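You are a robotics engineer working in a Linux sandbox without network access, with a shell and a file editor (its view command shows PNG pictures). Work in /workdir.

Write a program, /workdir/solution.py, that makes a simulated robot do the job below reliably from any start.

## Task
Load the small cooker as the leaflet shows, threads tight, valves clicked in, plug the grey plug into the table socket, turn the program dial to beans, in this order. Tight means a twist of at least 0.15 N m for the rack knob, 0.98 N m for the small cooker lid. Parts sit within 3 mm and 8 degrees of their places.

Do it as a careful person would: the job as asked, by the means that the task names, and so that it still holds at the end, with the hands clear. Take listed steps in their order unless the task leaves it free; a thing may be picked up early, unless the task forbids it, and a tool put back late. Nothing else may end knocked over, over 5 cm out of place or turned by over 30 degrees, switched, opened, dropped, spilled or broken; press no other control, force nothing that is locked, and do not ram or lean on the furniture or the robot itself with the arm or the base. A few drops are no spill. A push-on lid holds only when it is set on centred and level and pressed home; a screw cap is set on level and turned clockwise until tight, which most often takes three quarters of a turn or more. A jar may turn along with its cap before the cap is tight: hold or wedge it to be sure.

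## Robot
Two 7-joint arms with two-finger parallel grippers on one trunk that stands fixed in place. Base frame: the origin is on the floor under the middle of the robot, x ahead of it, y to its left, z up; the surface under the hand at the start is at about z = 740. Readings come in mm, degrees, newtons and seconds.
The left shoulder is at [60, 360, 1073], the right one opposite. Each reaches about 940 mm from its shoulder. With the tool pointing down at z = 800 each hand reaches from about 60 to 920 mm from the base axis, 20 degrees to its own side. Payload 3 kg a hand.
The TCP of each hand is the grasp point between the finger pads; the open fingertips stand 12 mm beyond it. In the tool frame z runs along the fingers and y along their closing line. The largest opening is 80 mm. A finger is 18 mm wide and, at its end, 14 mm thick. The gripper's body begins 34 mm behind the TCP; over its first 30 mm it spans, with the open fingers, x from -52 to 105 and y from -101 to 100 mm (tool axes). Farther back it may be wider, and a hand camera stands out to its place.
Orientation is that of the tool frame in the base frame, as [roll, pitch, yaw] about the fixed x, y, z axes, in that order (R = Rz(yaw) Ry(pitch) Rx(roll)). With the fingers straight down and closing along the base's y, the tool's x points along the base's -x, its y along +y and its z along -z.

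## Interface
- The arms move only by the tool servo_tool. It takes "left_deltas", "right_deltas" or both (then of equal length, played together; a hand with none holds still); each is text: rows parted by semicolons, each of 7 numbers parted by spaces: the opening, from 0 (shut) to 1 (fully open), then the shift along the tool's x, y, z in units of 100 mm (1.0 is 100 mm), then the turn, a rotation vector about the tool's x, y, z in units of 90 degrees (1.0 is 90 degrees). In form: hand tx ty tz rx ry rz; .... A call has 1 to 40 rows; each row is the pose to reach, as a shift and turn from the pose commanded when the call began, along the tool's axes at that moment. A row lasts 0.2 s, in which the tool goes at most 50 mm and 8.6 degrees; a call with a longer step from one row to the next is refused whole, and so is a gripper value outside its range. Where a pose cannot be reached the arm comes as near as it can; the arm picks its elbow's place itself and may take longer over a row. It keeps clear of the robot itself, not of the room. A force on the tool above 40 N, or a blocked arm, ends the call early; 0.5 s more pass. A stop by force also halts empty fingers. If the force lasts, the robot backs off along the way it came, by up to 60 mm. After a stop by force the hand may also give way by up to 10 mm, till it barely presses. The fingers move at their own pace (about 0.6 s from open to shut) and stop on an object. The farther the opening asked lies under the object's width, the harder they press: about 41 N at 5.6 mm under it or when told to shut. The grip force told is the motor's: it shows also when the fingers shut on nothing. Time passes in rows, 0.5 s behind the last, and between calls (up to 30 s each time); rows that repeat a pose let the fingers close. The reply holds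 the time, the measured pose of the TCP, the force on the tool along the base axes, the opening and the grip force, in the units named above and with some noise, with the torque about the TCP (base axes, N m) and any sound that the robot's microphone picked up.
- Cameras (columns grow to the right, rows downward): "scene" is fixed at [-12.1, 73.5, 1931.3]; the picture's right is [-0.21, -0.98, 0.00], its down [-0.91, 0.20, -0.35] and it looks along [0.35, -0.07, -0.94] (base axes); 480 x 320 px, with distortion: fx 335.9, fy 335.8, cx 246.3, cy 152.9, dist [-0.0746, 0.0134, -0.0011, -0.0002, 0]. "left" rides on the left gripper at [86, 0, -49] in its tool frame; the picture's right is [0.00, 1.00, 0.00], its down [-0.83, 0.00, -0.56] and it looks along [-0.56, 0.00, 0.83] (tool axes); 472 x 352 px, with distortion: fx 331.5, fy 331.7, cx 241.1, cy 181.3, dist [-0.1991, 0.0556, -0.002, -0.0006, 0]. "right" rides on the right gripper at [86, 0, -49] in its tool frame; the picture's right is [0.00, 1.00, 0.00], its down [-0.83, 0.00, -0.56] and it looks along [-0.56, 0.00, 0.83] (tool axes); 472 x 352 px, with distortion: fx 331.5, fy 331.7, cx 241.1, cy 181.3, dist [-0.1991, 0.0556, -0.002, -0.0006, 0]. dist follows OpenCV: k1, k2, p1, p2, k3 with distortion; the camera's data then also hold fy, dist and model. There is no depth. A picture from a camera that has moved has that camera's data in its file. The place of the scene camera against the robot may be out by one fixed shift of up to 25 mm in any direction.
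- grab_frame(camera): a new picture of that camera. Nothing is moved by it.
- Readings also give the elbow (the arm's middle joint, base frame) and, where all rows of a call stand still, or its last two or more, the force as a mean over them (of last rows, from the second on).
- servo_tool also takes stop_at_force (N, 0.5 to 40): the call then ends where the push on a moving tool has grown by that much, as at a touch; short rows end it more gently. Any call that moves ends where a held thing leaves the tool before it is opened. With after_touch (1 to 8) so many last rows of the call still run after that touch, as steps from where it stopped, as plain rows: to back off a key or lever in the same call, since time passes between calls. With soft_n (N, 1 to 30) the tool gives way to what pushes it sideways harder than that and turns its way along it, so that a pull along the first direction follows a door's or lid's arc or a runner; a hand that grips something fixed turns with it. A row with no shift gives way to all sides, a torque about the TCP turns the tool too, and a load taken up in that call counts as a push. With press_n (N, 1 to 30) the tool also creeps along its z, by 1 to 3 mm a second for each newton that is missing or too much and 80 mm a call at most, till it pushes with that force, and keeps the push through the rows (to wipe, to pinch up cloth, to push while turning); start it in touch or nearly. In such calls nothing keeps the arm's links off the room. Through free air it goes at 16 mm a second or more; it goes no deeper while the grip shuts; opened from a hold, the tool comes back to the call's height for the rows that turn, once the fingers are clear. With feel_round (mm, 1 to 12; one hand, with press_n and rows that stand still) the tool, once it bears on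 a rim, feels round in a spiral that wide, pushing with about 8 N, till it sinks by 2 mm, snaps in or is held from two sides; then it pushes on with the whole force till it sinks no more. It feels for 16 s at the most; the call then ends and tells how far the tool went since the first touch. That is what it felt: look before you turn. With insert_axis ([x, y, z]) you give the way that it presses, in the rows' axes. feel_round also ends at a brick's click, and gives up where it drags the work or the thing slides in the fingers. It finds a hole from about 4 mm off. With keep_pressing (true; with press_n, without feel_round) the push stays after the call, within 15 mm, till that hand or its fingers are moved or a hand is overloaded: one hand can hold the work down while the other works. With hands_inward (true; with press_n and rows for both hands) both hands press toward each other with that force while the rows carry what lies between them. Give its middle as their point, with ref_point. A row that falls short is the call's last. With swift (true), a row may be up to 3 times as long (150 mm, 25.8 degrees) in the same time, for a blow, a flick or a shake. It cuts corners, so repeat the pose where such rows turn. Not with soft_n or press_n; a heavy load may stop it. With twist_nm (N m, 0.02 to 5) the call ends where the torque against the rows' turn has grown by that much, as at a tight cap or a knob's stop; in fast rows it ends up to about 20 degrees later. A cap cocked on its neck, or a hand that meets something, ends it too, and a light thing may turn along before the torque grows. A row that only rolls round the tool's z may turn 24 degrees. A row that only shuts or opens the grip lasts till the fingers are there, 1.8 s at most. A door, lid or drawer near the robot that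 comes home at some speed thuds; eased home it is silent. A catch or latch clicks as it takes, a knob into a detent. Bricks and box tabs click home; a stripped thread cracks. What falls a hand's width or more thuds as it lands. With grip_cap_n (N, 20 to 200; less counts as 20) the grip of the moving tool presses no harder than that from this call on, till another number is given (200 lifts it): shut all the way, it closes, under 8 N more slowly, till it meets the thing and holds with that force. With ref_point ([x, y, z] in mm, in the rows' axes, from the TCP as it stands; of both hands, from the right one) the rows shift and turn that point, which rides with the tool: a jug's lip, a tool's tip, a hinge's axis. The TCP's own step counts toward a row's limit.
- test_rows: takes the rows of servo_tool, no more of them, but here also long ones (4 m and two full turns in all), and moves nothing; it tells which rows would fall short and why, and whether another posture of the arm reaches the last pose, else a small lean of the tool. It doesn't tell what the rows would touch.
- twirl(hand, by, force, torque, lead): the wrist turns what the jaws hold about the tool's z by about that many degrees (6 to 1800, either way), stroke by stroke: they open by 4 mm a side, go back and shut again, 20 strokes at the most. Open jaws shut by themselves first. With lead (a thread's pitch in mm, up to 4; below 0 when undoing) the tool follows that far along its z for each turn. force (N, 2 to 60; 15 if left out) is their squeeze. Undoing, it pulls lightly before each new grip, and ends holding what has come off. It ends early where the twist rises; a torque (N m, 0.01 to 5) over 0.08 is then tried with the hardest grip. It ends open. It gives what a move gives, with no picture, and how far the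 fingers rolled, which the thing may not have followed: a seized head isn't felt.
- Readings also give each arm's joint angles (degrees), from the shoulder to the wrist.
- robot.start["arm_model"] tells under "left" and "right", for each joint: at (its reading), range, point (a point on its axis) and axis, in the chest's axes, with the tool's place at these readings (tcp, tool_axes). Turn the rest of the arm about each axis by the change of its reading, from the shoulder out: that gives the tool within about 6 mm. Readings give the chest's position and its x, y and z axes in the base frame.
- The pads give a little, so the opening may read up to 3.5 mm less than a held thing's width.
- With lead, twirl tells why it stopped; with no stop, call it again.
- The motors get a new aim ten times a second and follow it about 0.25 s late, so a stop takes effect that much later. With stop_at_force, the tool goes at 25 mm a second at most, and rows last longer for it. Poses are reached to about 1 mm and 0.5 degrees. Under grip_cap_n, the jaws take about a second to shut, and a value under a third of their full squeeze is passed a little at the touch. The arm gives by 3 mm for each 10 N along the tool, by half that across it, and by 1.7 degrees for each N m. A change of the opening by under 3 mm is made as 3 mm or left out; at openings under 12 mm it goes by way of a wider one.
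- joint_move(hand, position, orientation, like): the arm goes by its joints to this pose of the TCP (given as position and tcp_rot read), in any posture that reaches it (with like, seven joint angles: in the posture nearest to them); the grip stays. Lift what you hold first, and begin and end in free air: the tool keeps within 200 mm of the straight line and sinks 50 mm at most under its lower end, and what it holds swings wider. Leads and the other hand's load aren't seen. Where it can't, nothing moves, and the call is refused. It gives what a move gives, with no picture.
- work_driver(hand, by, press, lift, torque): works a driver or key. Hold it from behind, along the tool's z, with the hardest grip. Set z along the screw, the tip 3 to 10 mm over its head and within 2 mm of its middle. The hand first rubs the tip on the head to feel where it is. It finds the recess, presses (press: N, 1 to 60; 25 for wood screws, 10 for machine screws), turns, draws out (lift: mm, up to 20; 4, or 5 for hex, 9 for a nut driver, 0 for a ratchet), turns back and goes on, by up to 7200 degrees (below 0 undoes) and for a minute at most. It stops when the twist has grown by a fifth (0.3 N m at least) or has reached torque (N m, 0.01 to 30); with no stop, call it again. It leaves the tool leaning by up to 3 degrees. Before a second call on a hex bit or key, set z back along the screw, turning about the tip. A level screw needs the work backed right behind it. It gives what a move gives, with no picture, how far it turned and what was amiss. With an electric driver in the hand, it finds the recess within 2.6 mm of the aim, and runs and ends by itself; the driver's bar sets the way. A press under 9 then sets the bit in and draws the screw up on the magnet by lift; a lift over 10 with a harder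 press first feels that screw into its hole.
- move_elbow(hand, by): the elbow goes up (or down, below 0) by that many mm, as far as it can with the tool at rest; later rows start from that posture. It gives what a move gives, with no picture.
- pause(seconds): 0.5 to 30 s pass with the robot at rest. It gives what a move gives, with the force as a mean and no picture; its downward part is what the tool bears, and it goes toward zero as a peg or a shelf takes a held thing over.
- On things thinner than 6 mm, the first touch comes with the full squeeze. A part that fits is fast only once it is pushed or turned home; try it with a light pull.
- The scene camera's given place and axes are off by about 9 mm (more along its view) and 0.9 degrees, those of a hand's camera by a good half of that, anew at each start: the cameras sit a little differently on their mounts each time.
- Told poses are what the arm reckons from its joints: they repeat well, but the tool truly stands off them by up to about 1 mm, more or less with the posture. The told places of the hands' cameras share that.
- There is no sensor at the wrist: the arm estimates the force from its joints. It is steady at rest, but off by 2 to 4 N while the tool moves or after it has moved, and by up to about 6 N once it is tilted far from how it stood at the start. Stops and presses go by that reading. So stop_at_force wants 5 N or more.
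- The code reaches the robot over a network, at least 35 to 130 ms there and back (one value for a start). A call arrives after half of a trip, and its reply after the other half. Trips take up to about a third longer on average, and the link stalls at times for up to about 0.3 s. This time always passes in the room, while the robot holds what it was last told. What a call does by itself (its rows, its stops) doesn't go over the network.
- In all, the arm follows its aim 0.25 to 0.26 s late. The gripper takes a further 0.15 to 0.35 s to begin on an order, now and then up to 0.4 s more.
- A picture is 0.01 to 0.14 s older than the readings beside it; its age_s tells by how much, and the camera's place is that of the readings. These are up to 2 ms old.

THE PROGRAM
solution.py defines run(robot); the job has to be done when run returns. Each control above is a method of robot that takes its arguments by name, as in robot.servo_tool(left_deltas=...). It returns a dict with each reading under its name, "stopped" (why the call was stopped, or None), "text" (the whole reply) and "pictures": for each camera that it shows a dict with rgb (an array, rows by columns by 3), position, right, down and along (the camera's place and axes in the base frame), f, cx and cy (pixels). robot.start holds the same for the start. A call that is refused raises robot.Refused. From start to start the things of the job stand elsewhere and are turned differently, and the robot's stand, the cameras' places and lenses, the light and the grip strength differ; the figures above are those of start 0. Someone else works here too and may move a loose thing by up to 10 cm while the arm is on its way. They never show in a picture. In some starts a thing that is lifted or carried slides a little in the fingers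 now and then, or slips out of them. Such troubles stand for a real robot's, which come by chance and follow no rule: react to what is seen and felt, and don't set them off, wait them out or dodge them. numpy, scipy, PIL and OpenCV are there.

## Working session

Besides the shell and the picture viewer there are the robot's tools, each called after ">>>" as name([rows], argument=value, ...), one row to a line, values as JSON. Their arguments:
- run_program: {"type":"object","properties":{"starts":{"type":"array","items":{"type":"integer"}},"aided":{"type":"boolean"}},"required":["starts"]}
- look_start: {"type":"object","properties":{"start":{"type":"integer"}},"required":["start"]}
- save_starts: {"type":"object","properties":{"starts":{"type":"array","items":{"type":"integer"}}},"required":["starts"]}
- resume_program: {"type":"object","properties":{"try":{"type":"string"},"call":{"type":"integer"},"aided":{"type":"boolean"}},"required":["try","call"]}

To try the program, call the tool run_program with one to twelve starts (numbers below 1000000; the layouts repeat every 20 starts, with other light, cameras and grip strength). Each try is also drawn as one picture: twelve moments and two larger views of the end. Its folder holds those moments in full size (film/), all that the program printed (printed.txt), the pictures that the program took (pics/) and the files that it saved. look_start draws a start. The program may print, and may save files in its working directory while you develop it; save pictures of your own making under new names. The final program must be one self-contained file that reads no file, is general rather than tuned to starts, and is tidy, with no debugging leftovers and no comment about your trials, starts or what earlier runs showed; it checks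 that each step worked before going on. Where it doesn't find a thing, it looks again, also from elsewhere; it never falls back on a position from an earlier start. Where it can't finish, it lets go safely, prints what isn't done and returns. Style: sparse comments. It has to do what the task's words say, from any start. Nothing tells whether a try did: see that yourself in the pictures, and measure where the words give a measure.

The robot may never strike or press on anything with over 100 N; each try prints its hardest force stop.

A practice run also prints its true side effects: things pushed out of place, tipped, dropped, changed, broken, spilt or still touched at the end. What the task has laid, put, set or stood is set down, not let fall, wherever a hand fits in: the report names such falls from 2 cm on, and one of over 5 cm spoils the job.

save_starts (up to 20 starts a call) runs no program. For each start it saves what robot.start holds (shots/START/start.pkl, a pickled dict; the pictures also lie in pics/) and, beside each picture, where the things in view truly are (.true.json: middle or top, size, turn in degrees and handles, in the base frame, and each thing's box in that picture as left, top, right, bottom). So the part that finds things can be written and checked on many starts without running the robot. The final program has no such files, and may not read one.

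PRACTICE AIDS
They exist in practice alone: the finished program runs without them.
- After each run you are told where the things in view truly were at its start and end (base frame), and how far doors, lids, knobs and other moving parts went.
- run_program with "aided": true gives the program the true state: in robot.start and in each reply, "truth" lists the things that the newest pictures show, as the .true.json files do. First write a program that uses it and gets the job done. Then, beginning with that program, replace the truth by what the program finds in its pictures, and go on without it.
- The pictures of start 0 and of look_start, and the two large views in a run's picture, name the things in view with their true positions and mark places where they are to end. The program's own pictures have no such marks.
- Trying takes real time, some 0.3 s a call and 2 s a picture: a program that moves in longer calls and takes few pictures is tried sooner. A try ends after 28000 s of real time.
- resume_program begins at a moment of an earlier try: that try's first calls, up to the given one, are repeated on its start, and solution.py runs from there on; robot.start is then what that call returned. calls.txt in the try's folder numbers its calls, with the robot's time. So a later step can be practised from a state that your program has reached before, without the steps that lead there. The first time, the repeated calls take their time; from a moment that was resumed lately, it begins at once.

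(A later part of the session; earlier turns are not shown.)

>>> run_program(starts=[20,21,22,23,24,25,26,27,28,29], aided=true)

```text
start 20: the program ran to its end; ended at 46 s after 36 calls; force stops 0; side effects: none; picture: runs/012_start20/film.png
truly, at the start (base frame, mm): small inner pot middle [577.0, 296.0, 810.0], turned -80.0 degrees; pan rack middle [324.0, 284.0, 796.0], turned -93.0 degrees; bean pan middle [578.0, 517.0, 761.0], turned -3.0 degrees; rice pan middle [304.0, 503.0, 761.0], turned -37.0 degrees; drip cup middle [307.0, 119.0, 761.0], turned -65.0 degrees; rice spoon middle [429.0, -496.0, 747.0], turned -98.0 degrees; rack knob middle [299.0, 43.0, 751.0], turned -166.0 degrees; small cooker lid middle [345.0, -289.0, 786.0], turned -54.0 degrees; steam valve middle [242.0, 111.0, 752.0], turned 151.0 degrees; grey plug middle [585.0, -394.0, 752.0], turned -90.0 degrees; table socket middle [692.0, -394.0, 787.0], turned -90.0 degrees; program dial middle [363.0, 26.0, 827.0], turned to 0.0 degrees (shut 0.0, open 210.0); leaflet middle [778.0, 26.0, 1033.0], turned -90.0 degrees; small cooker cord middle [577.0, -224.0, 748.0]; small cooker middle [488.0, 24.0, 832.0], turned -90.0 degrees
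truly, at the end (base frame, mm): small inner pot middle [577.0, 296.0, 810.0], turned -80.0 degrees; pan rack middle [324.0, 284.0, 796.0], turned -93.0 degrees; bean pan middle [578.0, 517.0, 761.0], turned -3.0 degrees; rice pan middle [304.0, 503.0, 761.0], turned -37.0 degrees; drip cup middle [307.0, 119.0, 761.0], turned -65.0 degrees; rice spoon middle [429.0, -496.0, 747.0], turned -98.0 degrees; rack knob middle [299.0, 43.0, 751.0], turned -166.0 degrees; small cooker lid middle [345.0, -289.0, 786.0], turned -54.0 degrees; steam valve middle [242.0, 111.0, 752.0], turned 151.0 degrees; float valve middle [430.0, 234.0, 747.0], turned -134.0 degrees; grey plug middle [585.0, -394.0, 752.0], turned -90.0 degrees; table socket middle [692.0, -394.0, 787.0], turned -90.0 degrees; program dial middle [363.0, 26.0, 827.0], turned to 0.0 degrees (shut 0.0, open 210.0); small cooker middle [488.0, 24.0, 832.0], turned -90.0 degrees; leaflet middle [778.0, 26.0, 1033.0], turned -90.0 degrees; pin block middle [270.0, -9.0, 748.0], turned -90.0 degrees
truly, parts that move: program dial turns from 0 (shut) to 210 (open) degrees: 0 at the start, 0 to 0 on the way, 0 at the end
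tures': {}}
spin 1 3 {'stopped': None, 'text': 'every row is in reach', 'every row is in reach': '', 'truth': [{'name': 'small inner pot', 'centre': [577.0, 296.0, 810.0], 'size': [200.0, 200.0, 140.0], 'yaw': -80.0, 'tilt': 0, 'foot_top_z': [740.0, 880.0]}, {'name': 'pan rack', 'centre': [324.0, 284.0, 796.0], 'size': [140.0, 140.0, 112.0], 'yaw': -93.0, 'tilt': 0, 'foot_top_z': [740.0, 852.0]}, {'name': 'bean pan', 'centre': [578.0, 517.0, 761.0], 'size': [164.0, 164.0, 42.0], 'yaw': -3.0, 'tilt': 0, 'foot_top_z': [740.0, 782.0]}, {'name': 'rice pan', 'centre': [304.0, 503.0, 761.0], 'size': [164.0, 164.0, 42.0], 'yaw': -37.0, 'tilt': 0, 'foot_top_z': [740.0, 782.0]}, {'name': 'drip cup', 'centre': [307.0, 119.0, 761.0], 'size': [40.0, 24.0, 42.0], 'yaw': -65.0, 'tilt': 0, 'foot_top_z': [740.0, 782.0]}, {'name': 'rice spoon', 'centre': [429.0, -496.0, 747.0], 'size': [50.0, 14.0, 170.0], 'yaw': -98.0, 'tilt': 90, 'foot_top_z': [740.0, 754.0]}, {'name': 'rack knob', 'centre': [299.0, 43.0, 751.0], 'size': [30.0, 30.0, 22.0], 'yaw': -166.0, 'tilt': 0, 'foot_top_z': [740.0, 762.0]}, {'name': 'small cooker lid', 'centre': [345.0, -289.0, 786.0], 'size': [230.0, 230.0, 92.0], 'yaw': -54.0, 'tilt': 0, 'foot_top_z': [740.0, 832.0], 'handles': [[335.0, -296.0, 821.0]]}, {'name': 'steam valve', 'centre': [242.0, 111.0, 752.0], 'size': [27.0, 27.0, 24.0], 'yaw': 151.0, 'tilt': 0, 'foot_top_z': [740.0, 764.0]}, {'name': 'float valve', 'centre': [430.0, 234.0, 747.0], 'size': [14.0, 14.0, 24.0], 'yaw': -134.0, 'tilt': 91, 'foot_top_z': [740.0, 754.0]}, {'name': 'grey plug', 'centre': [585.0, -394.0, 752.0], 'size': [27.0, 24.0, 60.0], 'yaw': -90.0, 'tilt': 90, 'foot_top_z': [740.0, 764.0]}, {'name': 'table socket', 'centre': [692.0, -394.0, 787.0], 'size': [84.0, 84.0, 23.0], 'yaw':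 -90.0, 'tilt': 90, 'foot_top_z': [745.0, 829.0]}, {'name': 'program dial', 'centre': [363.0, 26.0, 827.0], 'handles': [[357.0, 26.0, 827.0]], 'moves': 'turns', 'axis': [1.0, 0.0, 0.0], 'pivot': [370.0, 26.0, 827.0], 'now': 0.0, 'shut_open': [0.0, 210.0]}, {'name': 'small cooker', 'centre': [488.0, 24.0, 832.0], 'size': [281.0, 234.0, 185.0], 'yaw': -90.0, 'tilt': 0, 'foot_top_z': [740.0, 925.0]}, {'name': 'leaflet', 'centre': [778.0, 26.0, 1033.0], 'size': [420.0, 193.0, 265.0], 'yaw': -90.0, 'tilt': 0, 'foot_top_z': [900.0, 1165.0]}, {'name': 'pin block', 'centre': [270.0, -9.0, 748.0], 'size': [36.0, 36.0, 16.0], 'yaw': -90.0, 'tilt': 0, 'foot_top_z': [740.0, 756.0]}], 'pictures': {}}

start 21: the program ran to its end; ended at 46 s after 27 calls; force stops 0; side effects: none; picture: runs/012_start21/film.png
truly, at the start (base frame, mm): small inner pot middle [620.0, 240.0, 810.0], turned -93.0 degrees; pan rack middle [376.0, 206.0, 796.0], turned -96.0 degrees; bean pan middle [642.0, 493.0, 761.0], turned 139.0 degrees; rice pan middle [372.0, 478.0, 761.0], turned 114.0 degrees; drip cup middle [351.0, 31.0, 761.0], turned -80.0 degrees; rice spoon middle [470.0, -537.0, 747.0], turned -58.0 degrees; rack knob middle [278.0, 325.0, 751.0], turned 29.0 degrees; small cooker lid middle [401.0, -304.0, 786.0], turned -1.0 degrees; steam valve middle [383.0, -38.0, 752.0], turned -153.0 degrees; grey plug middle [635.0, -444.0, 752.0], turned -90.0 degrees; table socket middle [742.0, -444.0, 787.0], turned -90.0 degrees; program dial middle [413.0, -24.0, 827.0], turned to 0.0 degrees (shut 0.0, open 210.0); leaflet middle [828.0, -24.0, 1033.0], turned -90.0 degrees; small cooker cord middle [627.0, -274.0, 748.0]; small cooker middle [538.0, -26.0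, 832.0], turned -90.0 degrees
truly, at the end (base frame, mm): small inner pot middle [620.0, 240.0, 810.0], turned -93.0 degrees; pan rack middle [376.0, 206.0, 796.0], turned -96.0 degrees; bean pan middle [642.0, 493.0, 761.0], turned 139.0 degrees; rice pan middle [372.0, 478.0, 761.0], turned 114.0 degrees; drip cup middle [351.0, 31.0, 761.0], turned -80.0 degrees; rice spoon middle [470.0, -537.0, 747.0], turned -58.0 degrees; rack knob middle [278.0, 325.0, 751.0], turned 29.0 degrees; small cooker lid middle [401.0, -304.0, 786.0], turned -1.0 degrees; steam valve middle [383.0, -38.0, 752.0], turned -153.0 degrees; float valve middle [334.0, 87.0, 747.0], turned -98.0 degrees; grey plug middle [635.0, -444.0, 752.0], turned -90.0 degrees; table socket middle [742.0, -444.0, 787.0], turned -90.0 degrees; program dial middle [413.0, -24.0, 827.0], turned to 0.0 degrees (shut 0.0, open 210.0); small cooker middle [538.0, -26.0, 832.0], turned -90.0 degrees; leaflet middle [828.0, -24.0, 1033.0], turned -90.0 degrees; pin block middle [320.0, -59.0, 748.0], turned -90.0 degrees
truly, parts that move: program dial turns from 0 (shut) to 210 (open) degrees: 0 at the start, 0 to 0 on the way, 0 at the end

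start 22: the program crashed; ended at 0 s after 1 calls; force stops 0; side effects: none; picture: runs/012_start22/film.png
truly, at the start (base frame, mm): small inner pot middle [680.0, 189.0, 810.0], turned -93.0 degrees; pan rack middle [451.0, 198.0, 796.0], turned -180.0 degrees; bean pan middle [759.0, 440.0, 761.0], turned -57.0 degrees; rice pan middle [403.0, 422.0, 761.0], turned -149.0 degrees; drip cup middle [421.0, 45.0, 761.0], turned 62.0 degrees; rice spoon middle [562.0, -590.0, 747.0], turned -96.0 degrees; rack knob middle [320.0, 111.0, 751.0], turned 96.0 degrees; small cooker lid middle [432.0, -405.0, 786.0], turned -95.0 degrees; steam valve middle [325.0, -224.0, 752.0], turned -107.0 degrees; float valve middle [413.0, -250.0, 747.0], turned 145.0 degrees; grey plug middle [685.0, -494.0, 752.0], turned -90.0 degrees; table socket middle [792.0, -494.0, 787.0], turned -90.0 degrees; program dial middle [463.0, -74.0, 827.0], turned to 0.0 degrees (shut 0.0, open 210.0); leaflet middle [878.0, -74.0, 1033.0], turned -90.0 degrees; small cooker middle [588.0, -76.0, 832.0], turned -90.0 degrees; small cooker cord middle [677.0, -324.0, 748.0]
truly, at the end (base frame, mm): small inner pot middle [680.0, 189.0, 810.0], turned -93.0 degrees; pan rack middle [451.0, 198.0, 796.0], turned -180.0 degrees; bean pan middle [759.0, 440.0, 761.0], turned -57.0 degrees; rice pan middle [403.0, 422.0, 761.0], turned -149.0 degrees; drip cup middle [421.0, 45.0, 761.0], turned 62.0 degrees; rice spoon middle [562.0, -590.0, 747.0], turned -96.0 degrees; rack knob middle [320.0, 111.0, 751.0], turned 96.0 degrees; small cooker lid middle [432.0, -405.0, 786.0], turned -95.0 degrees; steam valve middle [325.0, -224.0, 752.0], turned -107.0 degrees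; float valve middle [413.0, -250.0, 747.0], turned 145.0 degrees; grey plug middle [685.0, -494.0, 752.0], turned -90.0 degrees; table socket middle [792.0, -494.0, 787.0], turned -90.0 degrees; program dial middle [463.0, -74.0, 827.0], turned to 0.0 degrees (shut 0.0, open 210.0); leaflet middle [878.0, -74.0, 1033.0], turned -90.0 degrees; small cooker middle [588.0, -76.0, 832.0], turned -90.0 degrees; small cooker cord middle [677.0, -324.0, 748.0]
truly, parts that move: program dial turns from 0 (shut) to 210 (open) degrees: 0 at the start, 0 to 0 on the way, 0 at the end
Traceback (most recent call last):
  File "solution.py", line 342, in call
    reply = getattr(self.robot, control)(**arguments)
Refused: 1.00125 is not a number from 0 to 1

During handling of the above exception, another exception occurred:

Traceback (most recent call last):
  File "solution.py", line 1299, in run
    views(j.left, outer(1), 'o'); views(j.right, outer(-1), 'o'); views(j.right, inner(-1), 'i'); views(j.right, close(-1), 'c'); j.park(j.right)
    ~~~~~^^^^^^^^^^^^^^^^^^^^^^^
  File "solution.py", line 1293, in views
    arm.travel(T); snap(arm, '%s%s%d' % (arm.side[0].upper(), tag, i))
    ~~~~~~~~~~^^^
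  File "solution.py", line 434, in travel
    reply = self.play(routes[choice] + [goal])
  File "solution.py", line 381, in play
    reply = self.link.call('servo_tool', **self.rows(poses[i:i + 40]), **options)
  File "solution.py", line 1263, in call
    r = _call(self, control, **a); note_truth(r)
  File "solution.py", line 344, in call
    raise Failed('%s was refused: %s' % (control, refusal))
<run_path>.Failed: servo_tool was refused: 1.00125 is not a number from 0 to 1

start 23: the program ran to its end; ended at 45 s after 34 calls; force stops 0; side effects: none; picture: runs/012_start23/film.png
truly, at the start (base frame, mm): small inner pot middle [569.0, 177.0, 810.0], turned -92.0 degrees; pan rack middle [345.0, 138.0, 796.0], turned 83.0 degrees; bean pan middle [644.0, 431.0, 761.0], turned 59.0 degrees; rice pan middle [339.0, 321.0, 761.0], turned 88.0 degrees; drip cup middle [332.0, -34.0, 761.0], turned 170.0 degrees; rice spoon middle [325.0, -646.0, 747.0], turned -96.0 degrees; rack knob middle [213.0, -151.0, 751.0], turned 106.0 degrees; small cooker lid middle [345.0, -439.0, 786.0], turned -54.0 degrees; steam valve middle [338.0, -179.0, 752.0], turned -167.0 degrees; grey plug middle [585.0, -544.0, 752.0], turned -90.0 degrees; table socket middle [691.0, -544.0, 787.0], turned -90.0 degrees; program dial middle [363.0, -124.0, 827.0], turned to 0.0 degrees (shut 0.0, open 210.0); small cooker cord middle [576.0, -374.0, 748.0]; leaflet middle [778.0, -124.0, 1033.0], turned -90.0 degrees; small cooker middle [488.0, -126.0, 832.0], turned -90.0 degrees
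truly, at the end (base frame, mm): small inner pot middle [569.0, 177.0, 810.0], turned -92.0 degrees; pan rack middle [345.0, 138.0, 796.0], turned 83.0 degrees; bean pan middle [644.0, 431.0, 761.0], turned 59.0 degrees; rice pan middle [339.0, 321.0, 761.0], turned 88.0 degrees; drip cup middle [332.0, -34.0, 761.0], turned 170.0 degrees; rice spoon middle [325.0, -646.0, 747.0], turned -96.0 degrees; rack knob middle [213.0, -151.0, 751.0], turned 106.0 degrees; small cooker lid middle [345.0, -439.0, 786.0], turned -54.0 degrees; steam valve middle [338.0, -179.0, 752.0], turned -167.0 degrees; float valve middle [267.0, -98.0, 747.0], turned -123.0 degrees; grey plug middle [585.0, -544.0, 752.0], turned -90.0 degrees; table socket middle [691.0, -544.0, 787.0], turned -90.0 degrees; program dial middle [363.0, -124.0, 827.0], turned to 0.0 degrees (shut 0.0, open 210.0); small cooker middle [488.0, -126.0, 832.0], turned -90.0 degrees; leaflet middle [778.0, -124.0, 1033.0], turned -90.0 degrees; pin block middle [270.0, -159.0, 748.0], turned -90.0 degrees
truly, parts that move: program dial turns from 0 (shut) to 210 (open) degrees: 0 at the start, 0 to 0 on the way, 0 at the end
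pin 1 3 {'stopped': None, 'text': 'every row is in reach', 'every row is in reach': '', 'truth': [{'name': 'small inner pot', 'centre': [569.0, 177.0, 810.0], 'size': [200.0, 200.0, 140.0], 'yaw': -92.0, 'tilt': 0, 'foot_top_z': [740.0, 880.0]}, {'name': 'pan rack', 'centre': [345.0, 138.0, 796.0], 'size': [140.0, 140.0, 112.0], 'yaw': 83.0, 'tilt': 0, 'foot_top_z': [740.0, 852.0]}, {'name': 'bean pan', 'centre': [644.0, 431.0, 761.0], 'size': [164.0, 164.0, 42.0], 'yaw': 59.0, 'tilt': 0, 'foot_top_z': [740.0, 782.0]}, {'name': 'rice pan', 'centre': [339.0, 321.0, 761.0], 'size': [164.0, 164.0, 42.0], 'yaw': 88.0, 'tilt': 0, 'foot_top_z': [740.0, 782.0]}, {'name': 'drip cup', 'centre': [332.0, -34.0, 761.0], 'size': [40.0, 24.0, 42.0], 'yaw': 170.0, 'tilt': 0, 'foot_top_z': [740.0, 782.0]}, {'name': 'rice spoon', 'centre': [325.0, -646.0, 747.0], 'size': [50.0, 14.0, 170.0], 'yaw': -96.0, 'tilt': 90, 'foot_top_z': [740.0, 754.0]}, {'name': 'rack knob', 'centre': [213.0, -151.0, 751.0], 'size': [30.0, 30.0, 22.0], 'yaw': 106.0, 'tilt': 0, 'foot_top_z': [740.0, 762.0]}, {'name': 'small cooker lid', 'centre': [345.0, -439.0, 786.0], 'size': [230.0, 230.0, 92.0], 'yaw': -54.0, 'tilt': 0, 'foot_top_z': [740.0, 832.0], 'handles': [[335.0, -446.0, 821.0]]}, {'name': 'steam valve', 'centre': [338.0, -179.0, 752.0], 'size': [27.0, 27.0, 24.0], 'yaw': -167.0, 'tilt': 0, 'foot_top_z': [740.0, 764.0]}, {'name': 'float valve', 'centre': [267.0, -98.0, 747.0], 'size': [14.0, 14.0, 24.0], 'yaw': -123.0, 'tilt': 91, 'foot_top_z': [740.0, 754.0]}, {'name': 'grey plug', 'centre': [585.0, -544.0, 752.0], 'size': [27.0, 24.0, 60.0], 'yaw': -90.0, 'tilt': 90, 'foot_top_z': [740.0, 764.0]}, {'name': 'table socket', 'centre': [691.0, -544.0, 787.0], 'size': [84.0, 84.0, 23.0], 'yaw': -90.0, 'tilt':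 90, 'foot_top_z': [745.0, 829.0]}, {'name': 'program dial', 'centre': [363.0, -124.0, 827.0], 'handles': [[357.0, -124.0, 827.0]], 'moves': 'turns', 'axis': [1.0, 0.0, 0.0], 'pivot': [370.0, -124.0, 827.0], 'now': 0.0, 'shut_open': [0.0, 210.0]}, {'name': 'small cooker', 'centre': [488.0, -126.0, 832.0], 'size': [281.0, 234.0, 185.0], 'yaw': -90.0, 'tilt': 0, 'foot_top_z': [740.0, 925.0]}, {'name': 'leaflet', 'centre': [778.0, -124.0, 1033.0], 'size': [420.0, 193.0, 265.0], 'yaw': -90.0, 'tilt': 0, 'foot_top_z': [900.0, 1165.0]}, {'name': 'pin block', 'centre': [270.0, -159.0, 748.0], 'size': [36.0, 36.0, 16.0], 'yaw': -90.0, 'tilt': 0, 'foot_top_z': [740.0, 756.0]}], 'pictures': {}}

start 24: the program ran to its end; ended at 45 s after 25 calls; force stops 0; side effects: none; picture: runs/012_start24/film.png
truly, at the start (base frame, mm): small inner pot middle [611.0, 245.0, 810.0], turned -87.0 degrees; pan rack middle [331.0, 263.0, 796.0], turned 49.0 degrees; bean pan middle [562.0, 472.0, 761.0], turned -15.0 degrees; rice pan middle [353.0, 493.0, 761.0], turned 98.0 degrees; drip cup middle [329.0, -145.0, 761.0], turned 175.0 degrees; rice spoon middle [487.0, -541.0, 747.0], turned -65.0 degrees; rack knob middle [469.0, 238.0, 751.0], turned -168.0 degrees; small cooker lid middle [390.0, -314.0, 786.0], turned -176.0 degrees; steam valve middle [377.0, -13.0, 752.0], turned -16.0 degrees; grey plug middle [635.0, -444.0, 752.0], turned -90.0 degrees; table socket middle [742.0, -444.0, 787.0], turned -90.0 degrees; program dial middle [413.0, -24.0, 827.0], turned to 0.0 degrees (shut 0.0, open 210.0); small cooker cord middle [626.0, -274.0, 748.0]; small cooker middle [538.0, -26.0, 832.0], turned -90.0 degrees; leaflet middle [828.0, -24.0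, 1033.0], turned -90.0 degrees; pin block middle [320.0, -59.0, 748.0], turned -90.0 degrees
truly, at the end (base frame, mm): small inner pot middle [611.0, 245.0, 810.0], turned -87.0 degrees; pan rack middle [331.0, 263.0, 796.0], turned 49.0 degrees; bean pan middle [562.0, 472.0, 761.0], turned -15.0 degrees; rice pan middle [353.0, 493.0, 761.0], turned 98.0 degrees; drip cup middle [329.0, -145.0, 761.0], turned 175.0 degrees; rice spoon middle [487.0, -541.0, 747.0], turned -65.0 degrees; small cooker lid middle [390.0, -314.0, 786.0], turned -176.0 degrees; steam valve middle [377.0, -13.0, 752.0], turned -16.0 degrees; float valve middle [385.0, -96.0, 747.0], turned -121.0 degrees; grey plug middle [635.0, -444.0, 752.0], turned -90.0 degrees; table socket middle [742.0, -444.0, 787.0], turned -90.0 degrees; program dial middle [413.0, -24.0, 827.0], turned to 0.0 degrees (shut 0.0, open 210.0); small cooker middle [538.0, -26.0, 832.0], turned -90.0 degrees; leaflet middle [828.0, -24.0, 1033.0], turned -90.0 degrees; pin block middle [320.0, -59.0, 748.0], turned -90.0 degrees
truly, parts that move: program dial turns from 0 (shut) to 210 (open) degrees: 0 at the start, 0 to 0 on the way, 0 at the end

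start 25: the program crashed; ended at 0 s after 1 calls; force stops 0; side effects: none; picture: runs/012_start25/film.png
truly, at the start (base frame, mm): small inner pot middle [752.0, 249.0, 810.0], turned -88.0 degrees; pan rack middle [537.0, 251.0, 796.0], turned -6.0 degrees; bean pan middle [681.0, 486.0, 761.0], turned 138.0 degrees; rice pan middle [409.0, 499.0, 761.0], turned -52.0 degrees; drip cup middle [382.0, 110.0, 761.0], turned 23.0 degrees; rice spoon middle [569.0, -526.0, 747.0], turned -82.0 degrees; rack knob middle [459.0, 124.0, 751.0], turned 70.0 degrees; small cooker lid middle [492.0, -335.0, 786.0], turned -79.0 degrees; steam valve middle [474.0, 44.0, 752.0], turned -30.0 degrees; float valve middle [383.0, -121.0, 747.0], turned -112.0 degrees; grey plug middle [735.0, -444.0, 752.0], turned -90.0 degrees; table socket middle [842.0, -444.0, 787.0], turned -90.0 degrees; program dial middle [513.0, -24.0, 827.0], turned to 0.0 degrees (shut 0.0, open 210.0); small cooker middle [638.0, -26.0, 832.0], turned -90.0 degrees; pin block middle [420.0, -59.0, 748.0], turned -90.0 degrees
truly, at the end (base frame, mm): small inner pot middle [752.0, 249.0, 810.0], turned -88.0 degrees; pan rack middle [537.0, 251.0, 796.0], turned -6.0 degrees; bean pan middle [681.0, 486.0, 761.0], turned 138.0 degrees; rice pan middle [409.0, 499.0, 761.0], turned -52.0 degrees; drip cup middle [382.0, 110.0, 761.0], turned 23.0 degrees; rice spoon middle [569.0, -526.0, 747.0], turned -82.0 degrees; rack knob middle [459.0, 124.0, 751.0], turned 70.0 degrees; small cooker lid middle [492.0, -335.0, 786.0], turned -79.0 degrees; steam valve middle [474.0, 44.0, 752.0], turned -30.0 degrees; float valve middle [383.0, -121.0, 747.0], turned -112.0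 degrees; grey plug middle [735.0, -444.0, 752.0], turned -90.0 degrees; table socket middle [842.0, -444.0, 787.0], turned -90.0 degrees; program dial middle [513.0, -24.0, 827.0], turned to 0.0 degrees (shut 0.0, open 210.0); small cooker middle [638.0, -26.0, 832.0], turned -90.0 degrees; pin block middle [420.0, -59.0, 748.0], turned -90.0 degrees
truly, parts that move: program dial turns from 0 (shut) to 210 (open) degrees: 0 at the start, 0 to 0 on the way, 0 at the end
Traceback (most recent call last):
  File "solution.py", line 342, in call
    reply = getattr(self.robot, control)(**arguments)
Refused: 1.00125 is not a number from 0 to 1

During handling of the above exception, another exception occurred:

Traceback (most recent call last):
  File "solution.py", line 1299, in run
    views(j.left, outer(1), 'o'); views(j.right, outer(-1), 'o'); views(j.right, inner(-1), 'i'); views(j.right, close(-1), 'c'); j.park(j.right)
    ~~~~~^^^^^^^^^^^^^^^^^^^^^^^
  File "solution.py", line 1293, in views
    arm.travel(T); snap(arm, '%s%s%d' % (arm.side[0].upper(), tag, i))
    ~~~~~~~~~~^^^
  File "solution.py", line 434, in travel
    reply = self.play(routes[choice] + [goal])
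  File "solution.py", line 381, in play
    reply = self.link.call('servo_tool', **self.rows(poses[i:i + 40]), **options)
  File "solution.py", line 1263, in call
    r = _call(self, control, **a); note_truth(r)
  File "solution.py", line 344, in call
    raise Failed('%s was refused: %s' % (control, refusal))
<run_path>.Failed: servo_tool was refused: 1.00125 is not a number from 0 to 1

start 26: the program ran to its end; ended at 47 s after 36 calls; force stops 0; side effects: none; picture: runs/012_start26/film.png
truly, at the start (base frame, mm): small inner pot middle [603.0, 246.0, 810.0], turned -90.0 degrees; pan rack middle [377.0, 213.0, 796.0], turned -4.0 degrees; bean pan middle [582.0, 457.0, 761.0], turned 175.0 degrees; rice pan middle [372.0, 460.0, 761.0], turned -108.0 degrees; drip cup middle [379.0, -167.0, 761.0], turned 123.0 degrees; rice spoon middle [476.0, -558.0, 747.0], turned -103.0 degrees; rack knob middle [360.0, 23.0, 751.0], turned 33.0 degrees; small cooker lid middle [391.0, -345.0, 786.0], turned 91.0 degrees; steam valve middle [299.0, 101.0, 752.0], turned 109.0 degrees; float valve middle [389.0, -49.0, 747.0], turned 168.0 degrees; grey plug middle [635.0, -444.0, 752.0], turned -90.0 degrees; table socket middle [742.0, -444.0, 787.0], turned -90.0 degrees; program dial middle [413.0, -24.0, 827.0], turned to 0.0 degrees (shut 0.0, open 210.0); small cooker middle [538.0, -26.0, 832.0], turned -90.0 degrees; small cooker cord middle [627.0, -274.0, 748.0]; leaflet middle [828.0, -24.0, 1033.0], turned -90.0 degrees
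truly, at the end (base frame, mm): small inner pot middle [603.0, 246.0, 810.0], turned -90.0 degrees; pan rack middle [377.0, 213.0, 796.0], turned -4.0 degrees; rice pan middle [372.0, 460.0, 761.0], turned -108.0 degrees; drip cup middle [379.0, -167.0, 761.0], turned 123.0 degrees; rice spoon middle [476.0, -558.0, 747.0], turned -103.0 degrees; rack knob middle [360.0, 23.0, 751.0], turned 33.0 degrees; small cooker lid middle [391.0, -345.0, 786.0], turned 91.0 degrees; steam valve middle [299.0, 101.0, 752.0], turned 109.0 degrees; float valve middle [389.0, -49.0, 747.0], turned 168.0 degrees; grey plug middle [635.0, -444.0, 752.0], turned -90.0 degrees; table socket middle [742.0, -444.0, 787.0], turned -90.0 degrees; program dial middle [413.0, -24.0, 827.0], turned to 0.0 degrees (shut 0.0, open 210.0); small cooker middle [538.0, -26.0, 832.0], turned -90.0 degrees; leaflet middle [828.0, -24.0, 1033.0], turned -90.0 degrees; pin block middle [320.0, -59.0, 748.0], turned -90.0 degrees
truly, parts that move: program dial turns from 0 (shut) to 210 (open) degrees: 0 at the start, 0 to 0 on the way, 0 at the end
': {}}
spin 1 3 {'stopped': None, 'text': 'every row is in reach', 'every row is in reach': '', 'truth': [{'name': 'small inner pot', 'centre': [603.0, 246.0, 810.0], 'size': [200.0, 200.0, 140.0], 'yaw': -90.0, 'tilt': 0, 'foot_top_z': [740.0, 880.0]}, {'name': 'pan rack', 'centre': [377.0, 213.0, 796.0], 'size': [140.0, 140.0, 112.0], 'yaw': -4.0, 'tilt': 0, 'foot_top_z': [740.0, 852.0]}, {'name': 'bean pan', 'centre': [582.0, 457.0, 761.0], 'size': [164.0, 164.0, 42.0], 'yaw': 175.0, 'tilt': 0, 'foot_top_z': [740.0, 782.0]}, {'name': 'rice pan', 'centre': [372.0, 460.0, 761.0], 'size': [164.0, 164.0, 42.0], 'yaw': -108.0, 'tilt': 0, 'foot_top_z':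 [740.0, 782.0]}, {'name': 'drip cup', 'centre': [379.0, -167.0, 761.0], 'size': [40.0, 24.0, 42.0], 'yaw': 123.0, 'tilt': 0, 'foot_top_z': [740.0, 782.0]}, {'name': 'rice spoon', 'centre': [476.0, -558.0, 747.0], 'size': [50.0, 14.0, 170.0], 'yaw': -103.0, 'tilt': 90, 'foot_top_z': [740.0, 754.0]}, {'name': 'rack knob', 'centre': [360.0, 23.0, 751.0], 'size': [30.0, 30.0, 22.0], 'yaw': 33.0, 'tilt': 0, 'foot_top_z': [740.0, 762.0]}, {'name': 'small cooker lid', 'centre': [391.0, -345.0, 786.0], 'size': [230.0, 230.0, 92.0], 'yaw': 91.0, 'tilt': 0, 'foot_top_z': [740.0, 832.0], 'handles': [[403.0, -345.0, 821.0]]}, {'name': 'steam valve', 'centre': [299.0, 101.0, 752.0], 'size': [27.0, 27.0, 24.0], 'yaw': 109.0, 'tilt': 0, 'foot_top_z': [740.0, 764.0]}, {'name': 'float valve', 'centre': [389.0, -49.0, 747.0], 'size': [14.0, 14.0, 24.0], 'yaw': 168.0, 'tilt': 91, 'foot_top_z': [740.0, 754.0]}, {'name': 'grey plug', 'centre': [635.0, -444.0, 752.0], 'size': [27.0, 24.0, 60.0], 'yaw': -90.0, 'tilt': 90, 'foot_top_z': [740.0, 764.0]}, {'name': 'table socket', 'centre': [742.0, -444.0, 787.0], 'size': [84.0, 84.0, 23.0], 'yaw': -90.0, 'tilt': 90, 'foot_top_z': [745.0, 829.0]}, {'name': 'program dial', 'centre': [413.0, -24.0, 827.0], 'handles': [[407.0, -24.0, 827.0]], 'moves': 'turns', 'axis': [1.0, 0.0, 0.0], 'pivot': [420.0, -24.0, 827.0], 'now': 0.0, 'shut_open': [0.0, 210.0]}, {'name': 'small cooker', 'centre': [538.0, -26.0, 832.0], 'size': [281.0, 234.0, 185.0], 'yaw': -90.0, 'tilt': 0, 'foot_top_z': [740.0, 925.0]}, {'name': 'leaflet', 'centre': [828.0, -24.0, 1033.0], 'size': [420.0, 193.0, 265.0], 'yaw': -90.0, 'tilt': 0, 'foot_top_z': [900.0, 1165.0]}, {'name': 'pin block', 'centre': [320.0, -59.0, 748.0], 'size': [36.0, 36.0, 16.0], 'yaw': -90.0, 'tilt': 0, 'foot_top_z':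 [740.0, 756.0]}], 'pictures': {}}

start 27: the program ran to its end; ended at 48 s after 28 calls; force stops 0; side effects: none; picture: runs/012_start27/film.png
truly, at the start (base frame, mm): small inner pot middle [698.0, 252.0, 810.0], turned -94.0 degrees; pan rack middle [493.0, 270.0, 796.0], turned -81.0 degrees; bean pan middle [625.0, 500.0, 761.0], turned -16.0 degrees; rice pan middle [427.0, 470.0, 761.0], turned -90.0 degrees; drip cup middle [428.0, -15.0, 761.0], turned 1.0 degrees; rice spoon middle [448.0, -548.0, 747.0], turned -79.0 degrees; rack knob middle [362.0, 114.0, 751.0], turned -123.0 degrees; small cooker lid middle [445.0, -339.0, 786.0], turned -54.0 degrees; steam valve middle [317.0, 35.0, 752.0], turned 22.0 degrees; grey plug middle [685.0, -444.0, 752.0], turned -90.0 degrees; table socket middle [792.0, -444.0, 787.0], turned -90.0 degrees; program dial middle [463.0, -24.0, 827.0], turned to 0.0 degrees (shut 0.0, open 210.0); small cooker middle [588.0, -26.0, 832.0], turned -90.0 degrees; leaflet middle [878.0, -24.0, 1033.0], turned -90.0 degrees; small cooker cord middle [677.0, -274.0, 748.0]; pin block middle [370.0, -59.0, 748.0], turned -90.0 degrees
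truly, at the end (base frame, mm): small inner pot middle [698.0, 252.0, 810.0], turned -94.0 degrees; pan rack middle [493.0, 270.0, 796.0], turned -81.0 degrees; bean pan middle [625.0, 500.0, 761.0], turned -16.0 degrees; rice pan middle [427.0, 470.0, 761.0], turned -90.0 degrees; drip cup middle [428.0, -15.0, 761.0], turned 1.0 degrees; rice spoon middle [448.0, -548.0, 747.0], turned -79.0 degrees; rack knob middle [362.0, 114.0, 751.0], turned -123.0 degrees; small cooker lid middle [445.0, -339.0, 786.0], turned -54.0 degrees; steam valve middle [317.0, 35.0, 752.0], turned 22.0 degrees; grey plug middle [685.0, -444.0, 752.0], turned -90.0 degrees; table socket middle [792.0, -444.0, 787.0], turned -90.0 degrees; program dial middle [463.0, -24.0, 827.0], turned to 0.0 degrees (shut 0.0, open 210.0); small cooker middle [588.0, -26.0, 832.0], turned -90.0 degrees; leaflet middle [878.0, -24.0, 1033.0], turned -90.0 degrees; pin block middle [370.0, -59.0, 748.0], turned -90.0 degrees
truly, parts that move: program dial turns from 0 (shut) to 210 (open) degrees: 0 at the start, 0 to 0 on the way, 0 at the end

start 28: the program crashed; ended at 0 s after 1 calls; force stops 0; side effects: none; picture: runs/012_start28/film.png
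truly, at the start (base frame, mm): small inner pot middle [562.0, 262.0, 810.0], turned -103.0 degrees; pan rack middle [319.0, 231.0, 796.0], turned 44.0 degrees; bean pan middle [668.0, 526.0, 761.0], turned -170.0 degrees; rice pan middle [282.0, 495.0, 761.0], turned 46.0 degrees; drip cup middle [311.0, -144.0, 761.0], turned -166.0 degrees; rice spoon middle [369.0, -559.0, 747.0], turned -105.0 degrees; rack knob middle [328.0, -71.0, 751.0], turned -46.0 degrees; small cooker lid middle [345.0, -339.0, 786.0], turned -54.0 degrees; steam valve middle [244.0, 22.0, 752.0], turned -157.0 degrees; grey plug middle [585.0, -444.0, 752.0], turned -90.0 degrees; table socket middle [692.0, -444.0, 787.0], turned -90.0 degrees; program dial middle [363.0, -24.0, 827.0], turned to 0.0 degrees (shut 0.0, open 210.0); small cooker cord middle [577.0, -274.0, 748.0]; leaflet middle [778.0, -24.0, 1033.0], turned -90.0 degrees; small cooker middle [488.0, -26.0, 832.0], turned -90.0 degrees
truly, at the end (base frame, mm): small inner pot middle [562.0, 262.0, 810.0], turned -103.0 degrees; pan rack middle [319.0, 231.0, 796.0], turned 44.0 degrees; bean pan middle [668.0, 526.0, 761.0], turned -170.0 degrees; rice pan middle [282.0, 495.0, 761.0], turned 46.0 degrees; drip cup middle [311.0, -144.0, 761.0], turned -166.0 degrees; rice spoon middle [369.0, -559.0, 747.0], turned -105.0 degrees; rack knob middle [328.0, -71.0, 751.0], turned -46.0 degrees; small cooker lid middle [345.0, -339.0, 786.0], turned -54.0 degrees; steam valve middle [244.0, 22.0, 752.0], turned -157.0 degrees; grey plug middle [585.0, -444.0, 752.0], turned -90.0 degrees; table socket middle [692.0, -444.0, 787.0], turned -90.0 degrees; program dial middle [363.0, -24.0, 827.0], turned to 0.0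 degrees (shut 0.0, open 210.0); small cooker cord middle [577.0, -274.0, 748.0]; leaflet middle [778.0, -24.0, 1033.0], turned -90.0 degrees; small cooker middle [488.0, -26.0, 832.0], turned -90.0 degrees
truly, parts that move: program dial turns from 0 (shut) to 210 (open) degrees: 0 at the start, 0 to 0 on the way, 0 at the end
Traceback (most recent call last):
  File "solution.py", line 342, in call
    reply = getattr(self.robot, control)(**arguments)
Refused: 1.00125 is not a number from 0 to 1

During handling of the above exception, another exception occurred:

Traceback (most recent call last):
  File "solution.py", line 1299, in run
    views(j.left, outer(1), 'o'); views(j.right, outer(-1), 'o'); views(j.right, inner(-1), 'i'); views(j.right, close(-1), 'c'); j.park(j.right)
    ~~~~~^^^^^^^^^^^^^^^^^^^^^^^
  File "solution.py", line 1293, in views
    arm.travel(T); snap(arm, '%s%s%d' % (arm.side[0].upper(), tag, i))
    ~~~~~~~~~~^^^
  File "solution.py", line 434, in travel
    reply = self.play(routes[choice] + [goal])
  File "solution.py", line 381, in play
    reply = self.link.call('servo_tool', **self.rows(poses[i:i + 40]), **options)
  File "solution.py", line 1263, in call
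    r = _call(self, control, **a); note_truth(r)
  File "solution.py", line 344, in call
    raise Failed('%s was refused: %s' % (control, refusal))
<run_path>.Failed: servo_tool was refused: 1.00125 is not a number from 0 to 1

start 29: the program ran to its end; ended at 46 s after 27 calls; force stops 0; side effects: none; picture: runs/012_start29/film.png
truly, at the start (base frame, mm): small inner pot middle [576.0, 211.0, 810.0], turned 0.0 degrees; pan rack middle [299.0, 191.0, 796.0], turned 1.0 degrees; bean pan middle [717.0, 423.0, 761.0], turned 86.0 degrees; rice pan middle [328.0, 419.0, 761.0], turned 46.0 degrees; drip cup middle [266.0, 79.0, 761.0], turned -57.0 degrees; rice spoon middle [336.0, -598.0, 747.0], turned -91.0 degrees; rack knob middle [324.0, 71.0, 751.0], turned -78.0 degrees; small cooker lid middle [345.0, -389.0, 786.0], turned -54.0 degrees; steam valve middle [334.0, -87.0, 752.0], turned 53.0 degrees; grey plug middle [585.0, -494.0, 752.0], turned -90.0 degrees; table socket middle [692.0, -494.0, 787.0], turned -90.0 degrees; program dial middle [363.0, -74.0, 827.0], turned to 0.0 degrees (shut 0.0, open 210.0); leaflet middle [778.0, -74.0, 1033.0], turned -90.0 degrees; small cooker middle [488.0, -76.0, 832.0], turned -90.0 degrees; small cooker cord middle [577.0, -324.0, 748.0]; pin block middle [270.0, -109.0, 748.0], turned -90.0 degrees
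truly, at the end (base frame, mm): small inner pot middle [576.0, 211.0, 810.0], turned 0.0 degrees; pan rack middle [299.0, 191.0, 796.0], turned 1.0 degrees; bean pan middle [717.0, 423.0, 761.0], turned 86.0 degrees; rice pan middle [328.0, 419.0, 761.0], turned 46.0 degrees; drip cup middle [266.0, 79.0, 761.0], turned -57.0 degrees; rice spoon middle [336.0, -598.0, 747.0], turned -91.0 degrees; rack knob middle [324.0, 71.0, 751.0], turned -78.0 degrees; small cooker lid middle [345.0, -389.0, 786.0], turned -54.0 degrees; steam valve middle [334.0, -87.0, 752.0], turned 53.0 degrees; float valve middle [254.0, -14.0, 747.0], turned -105.0 degrees; grey plug middle [585.0, -494.0, 752.0], turned -90.0 degrees; table socket middle [692.0, -494.0, 787.0], turned -90.0 degrees; program dial middle [363.0, -74.0, 827.0], turned to 0.0 degrees (shut 0.0, open 210.0); small cooker middle [488.0, -76.0, 832.0], turned -90.0 degrees; leaflet middle [778.0, -74.0, 1033.0], turned -90.0 degrees; pin block middle [270.0, -109.0, 748.0], turned -90.0 degrees
truly, parts that move: program dial turns from 0 (shut) to 210 (open) degrees: 0 at the start, 0 to 0 on the way, 0 at the end
```

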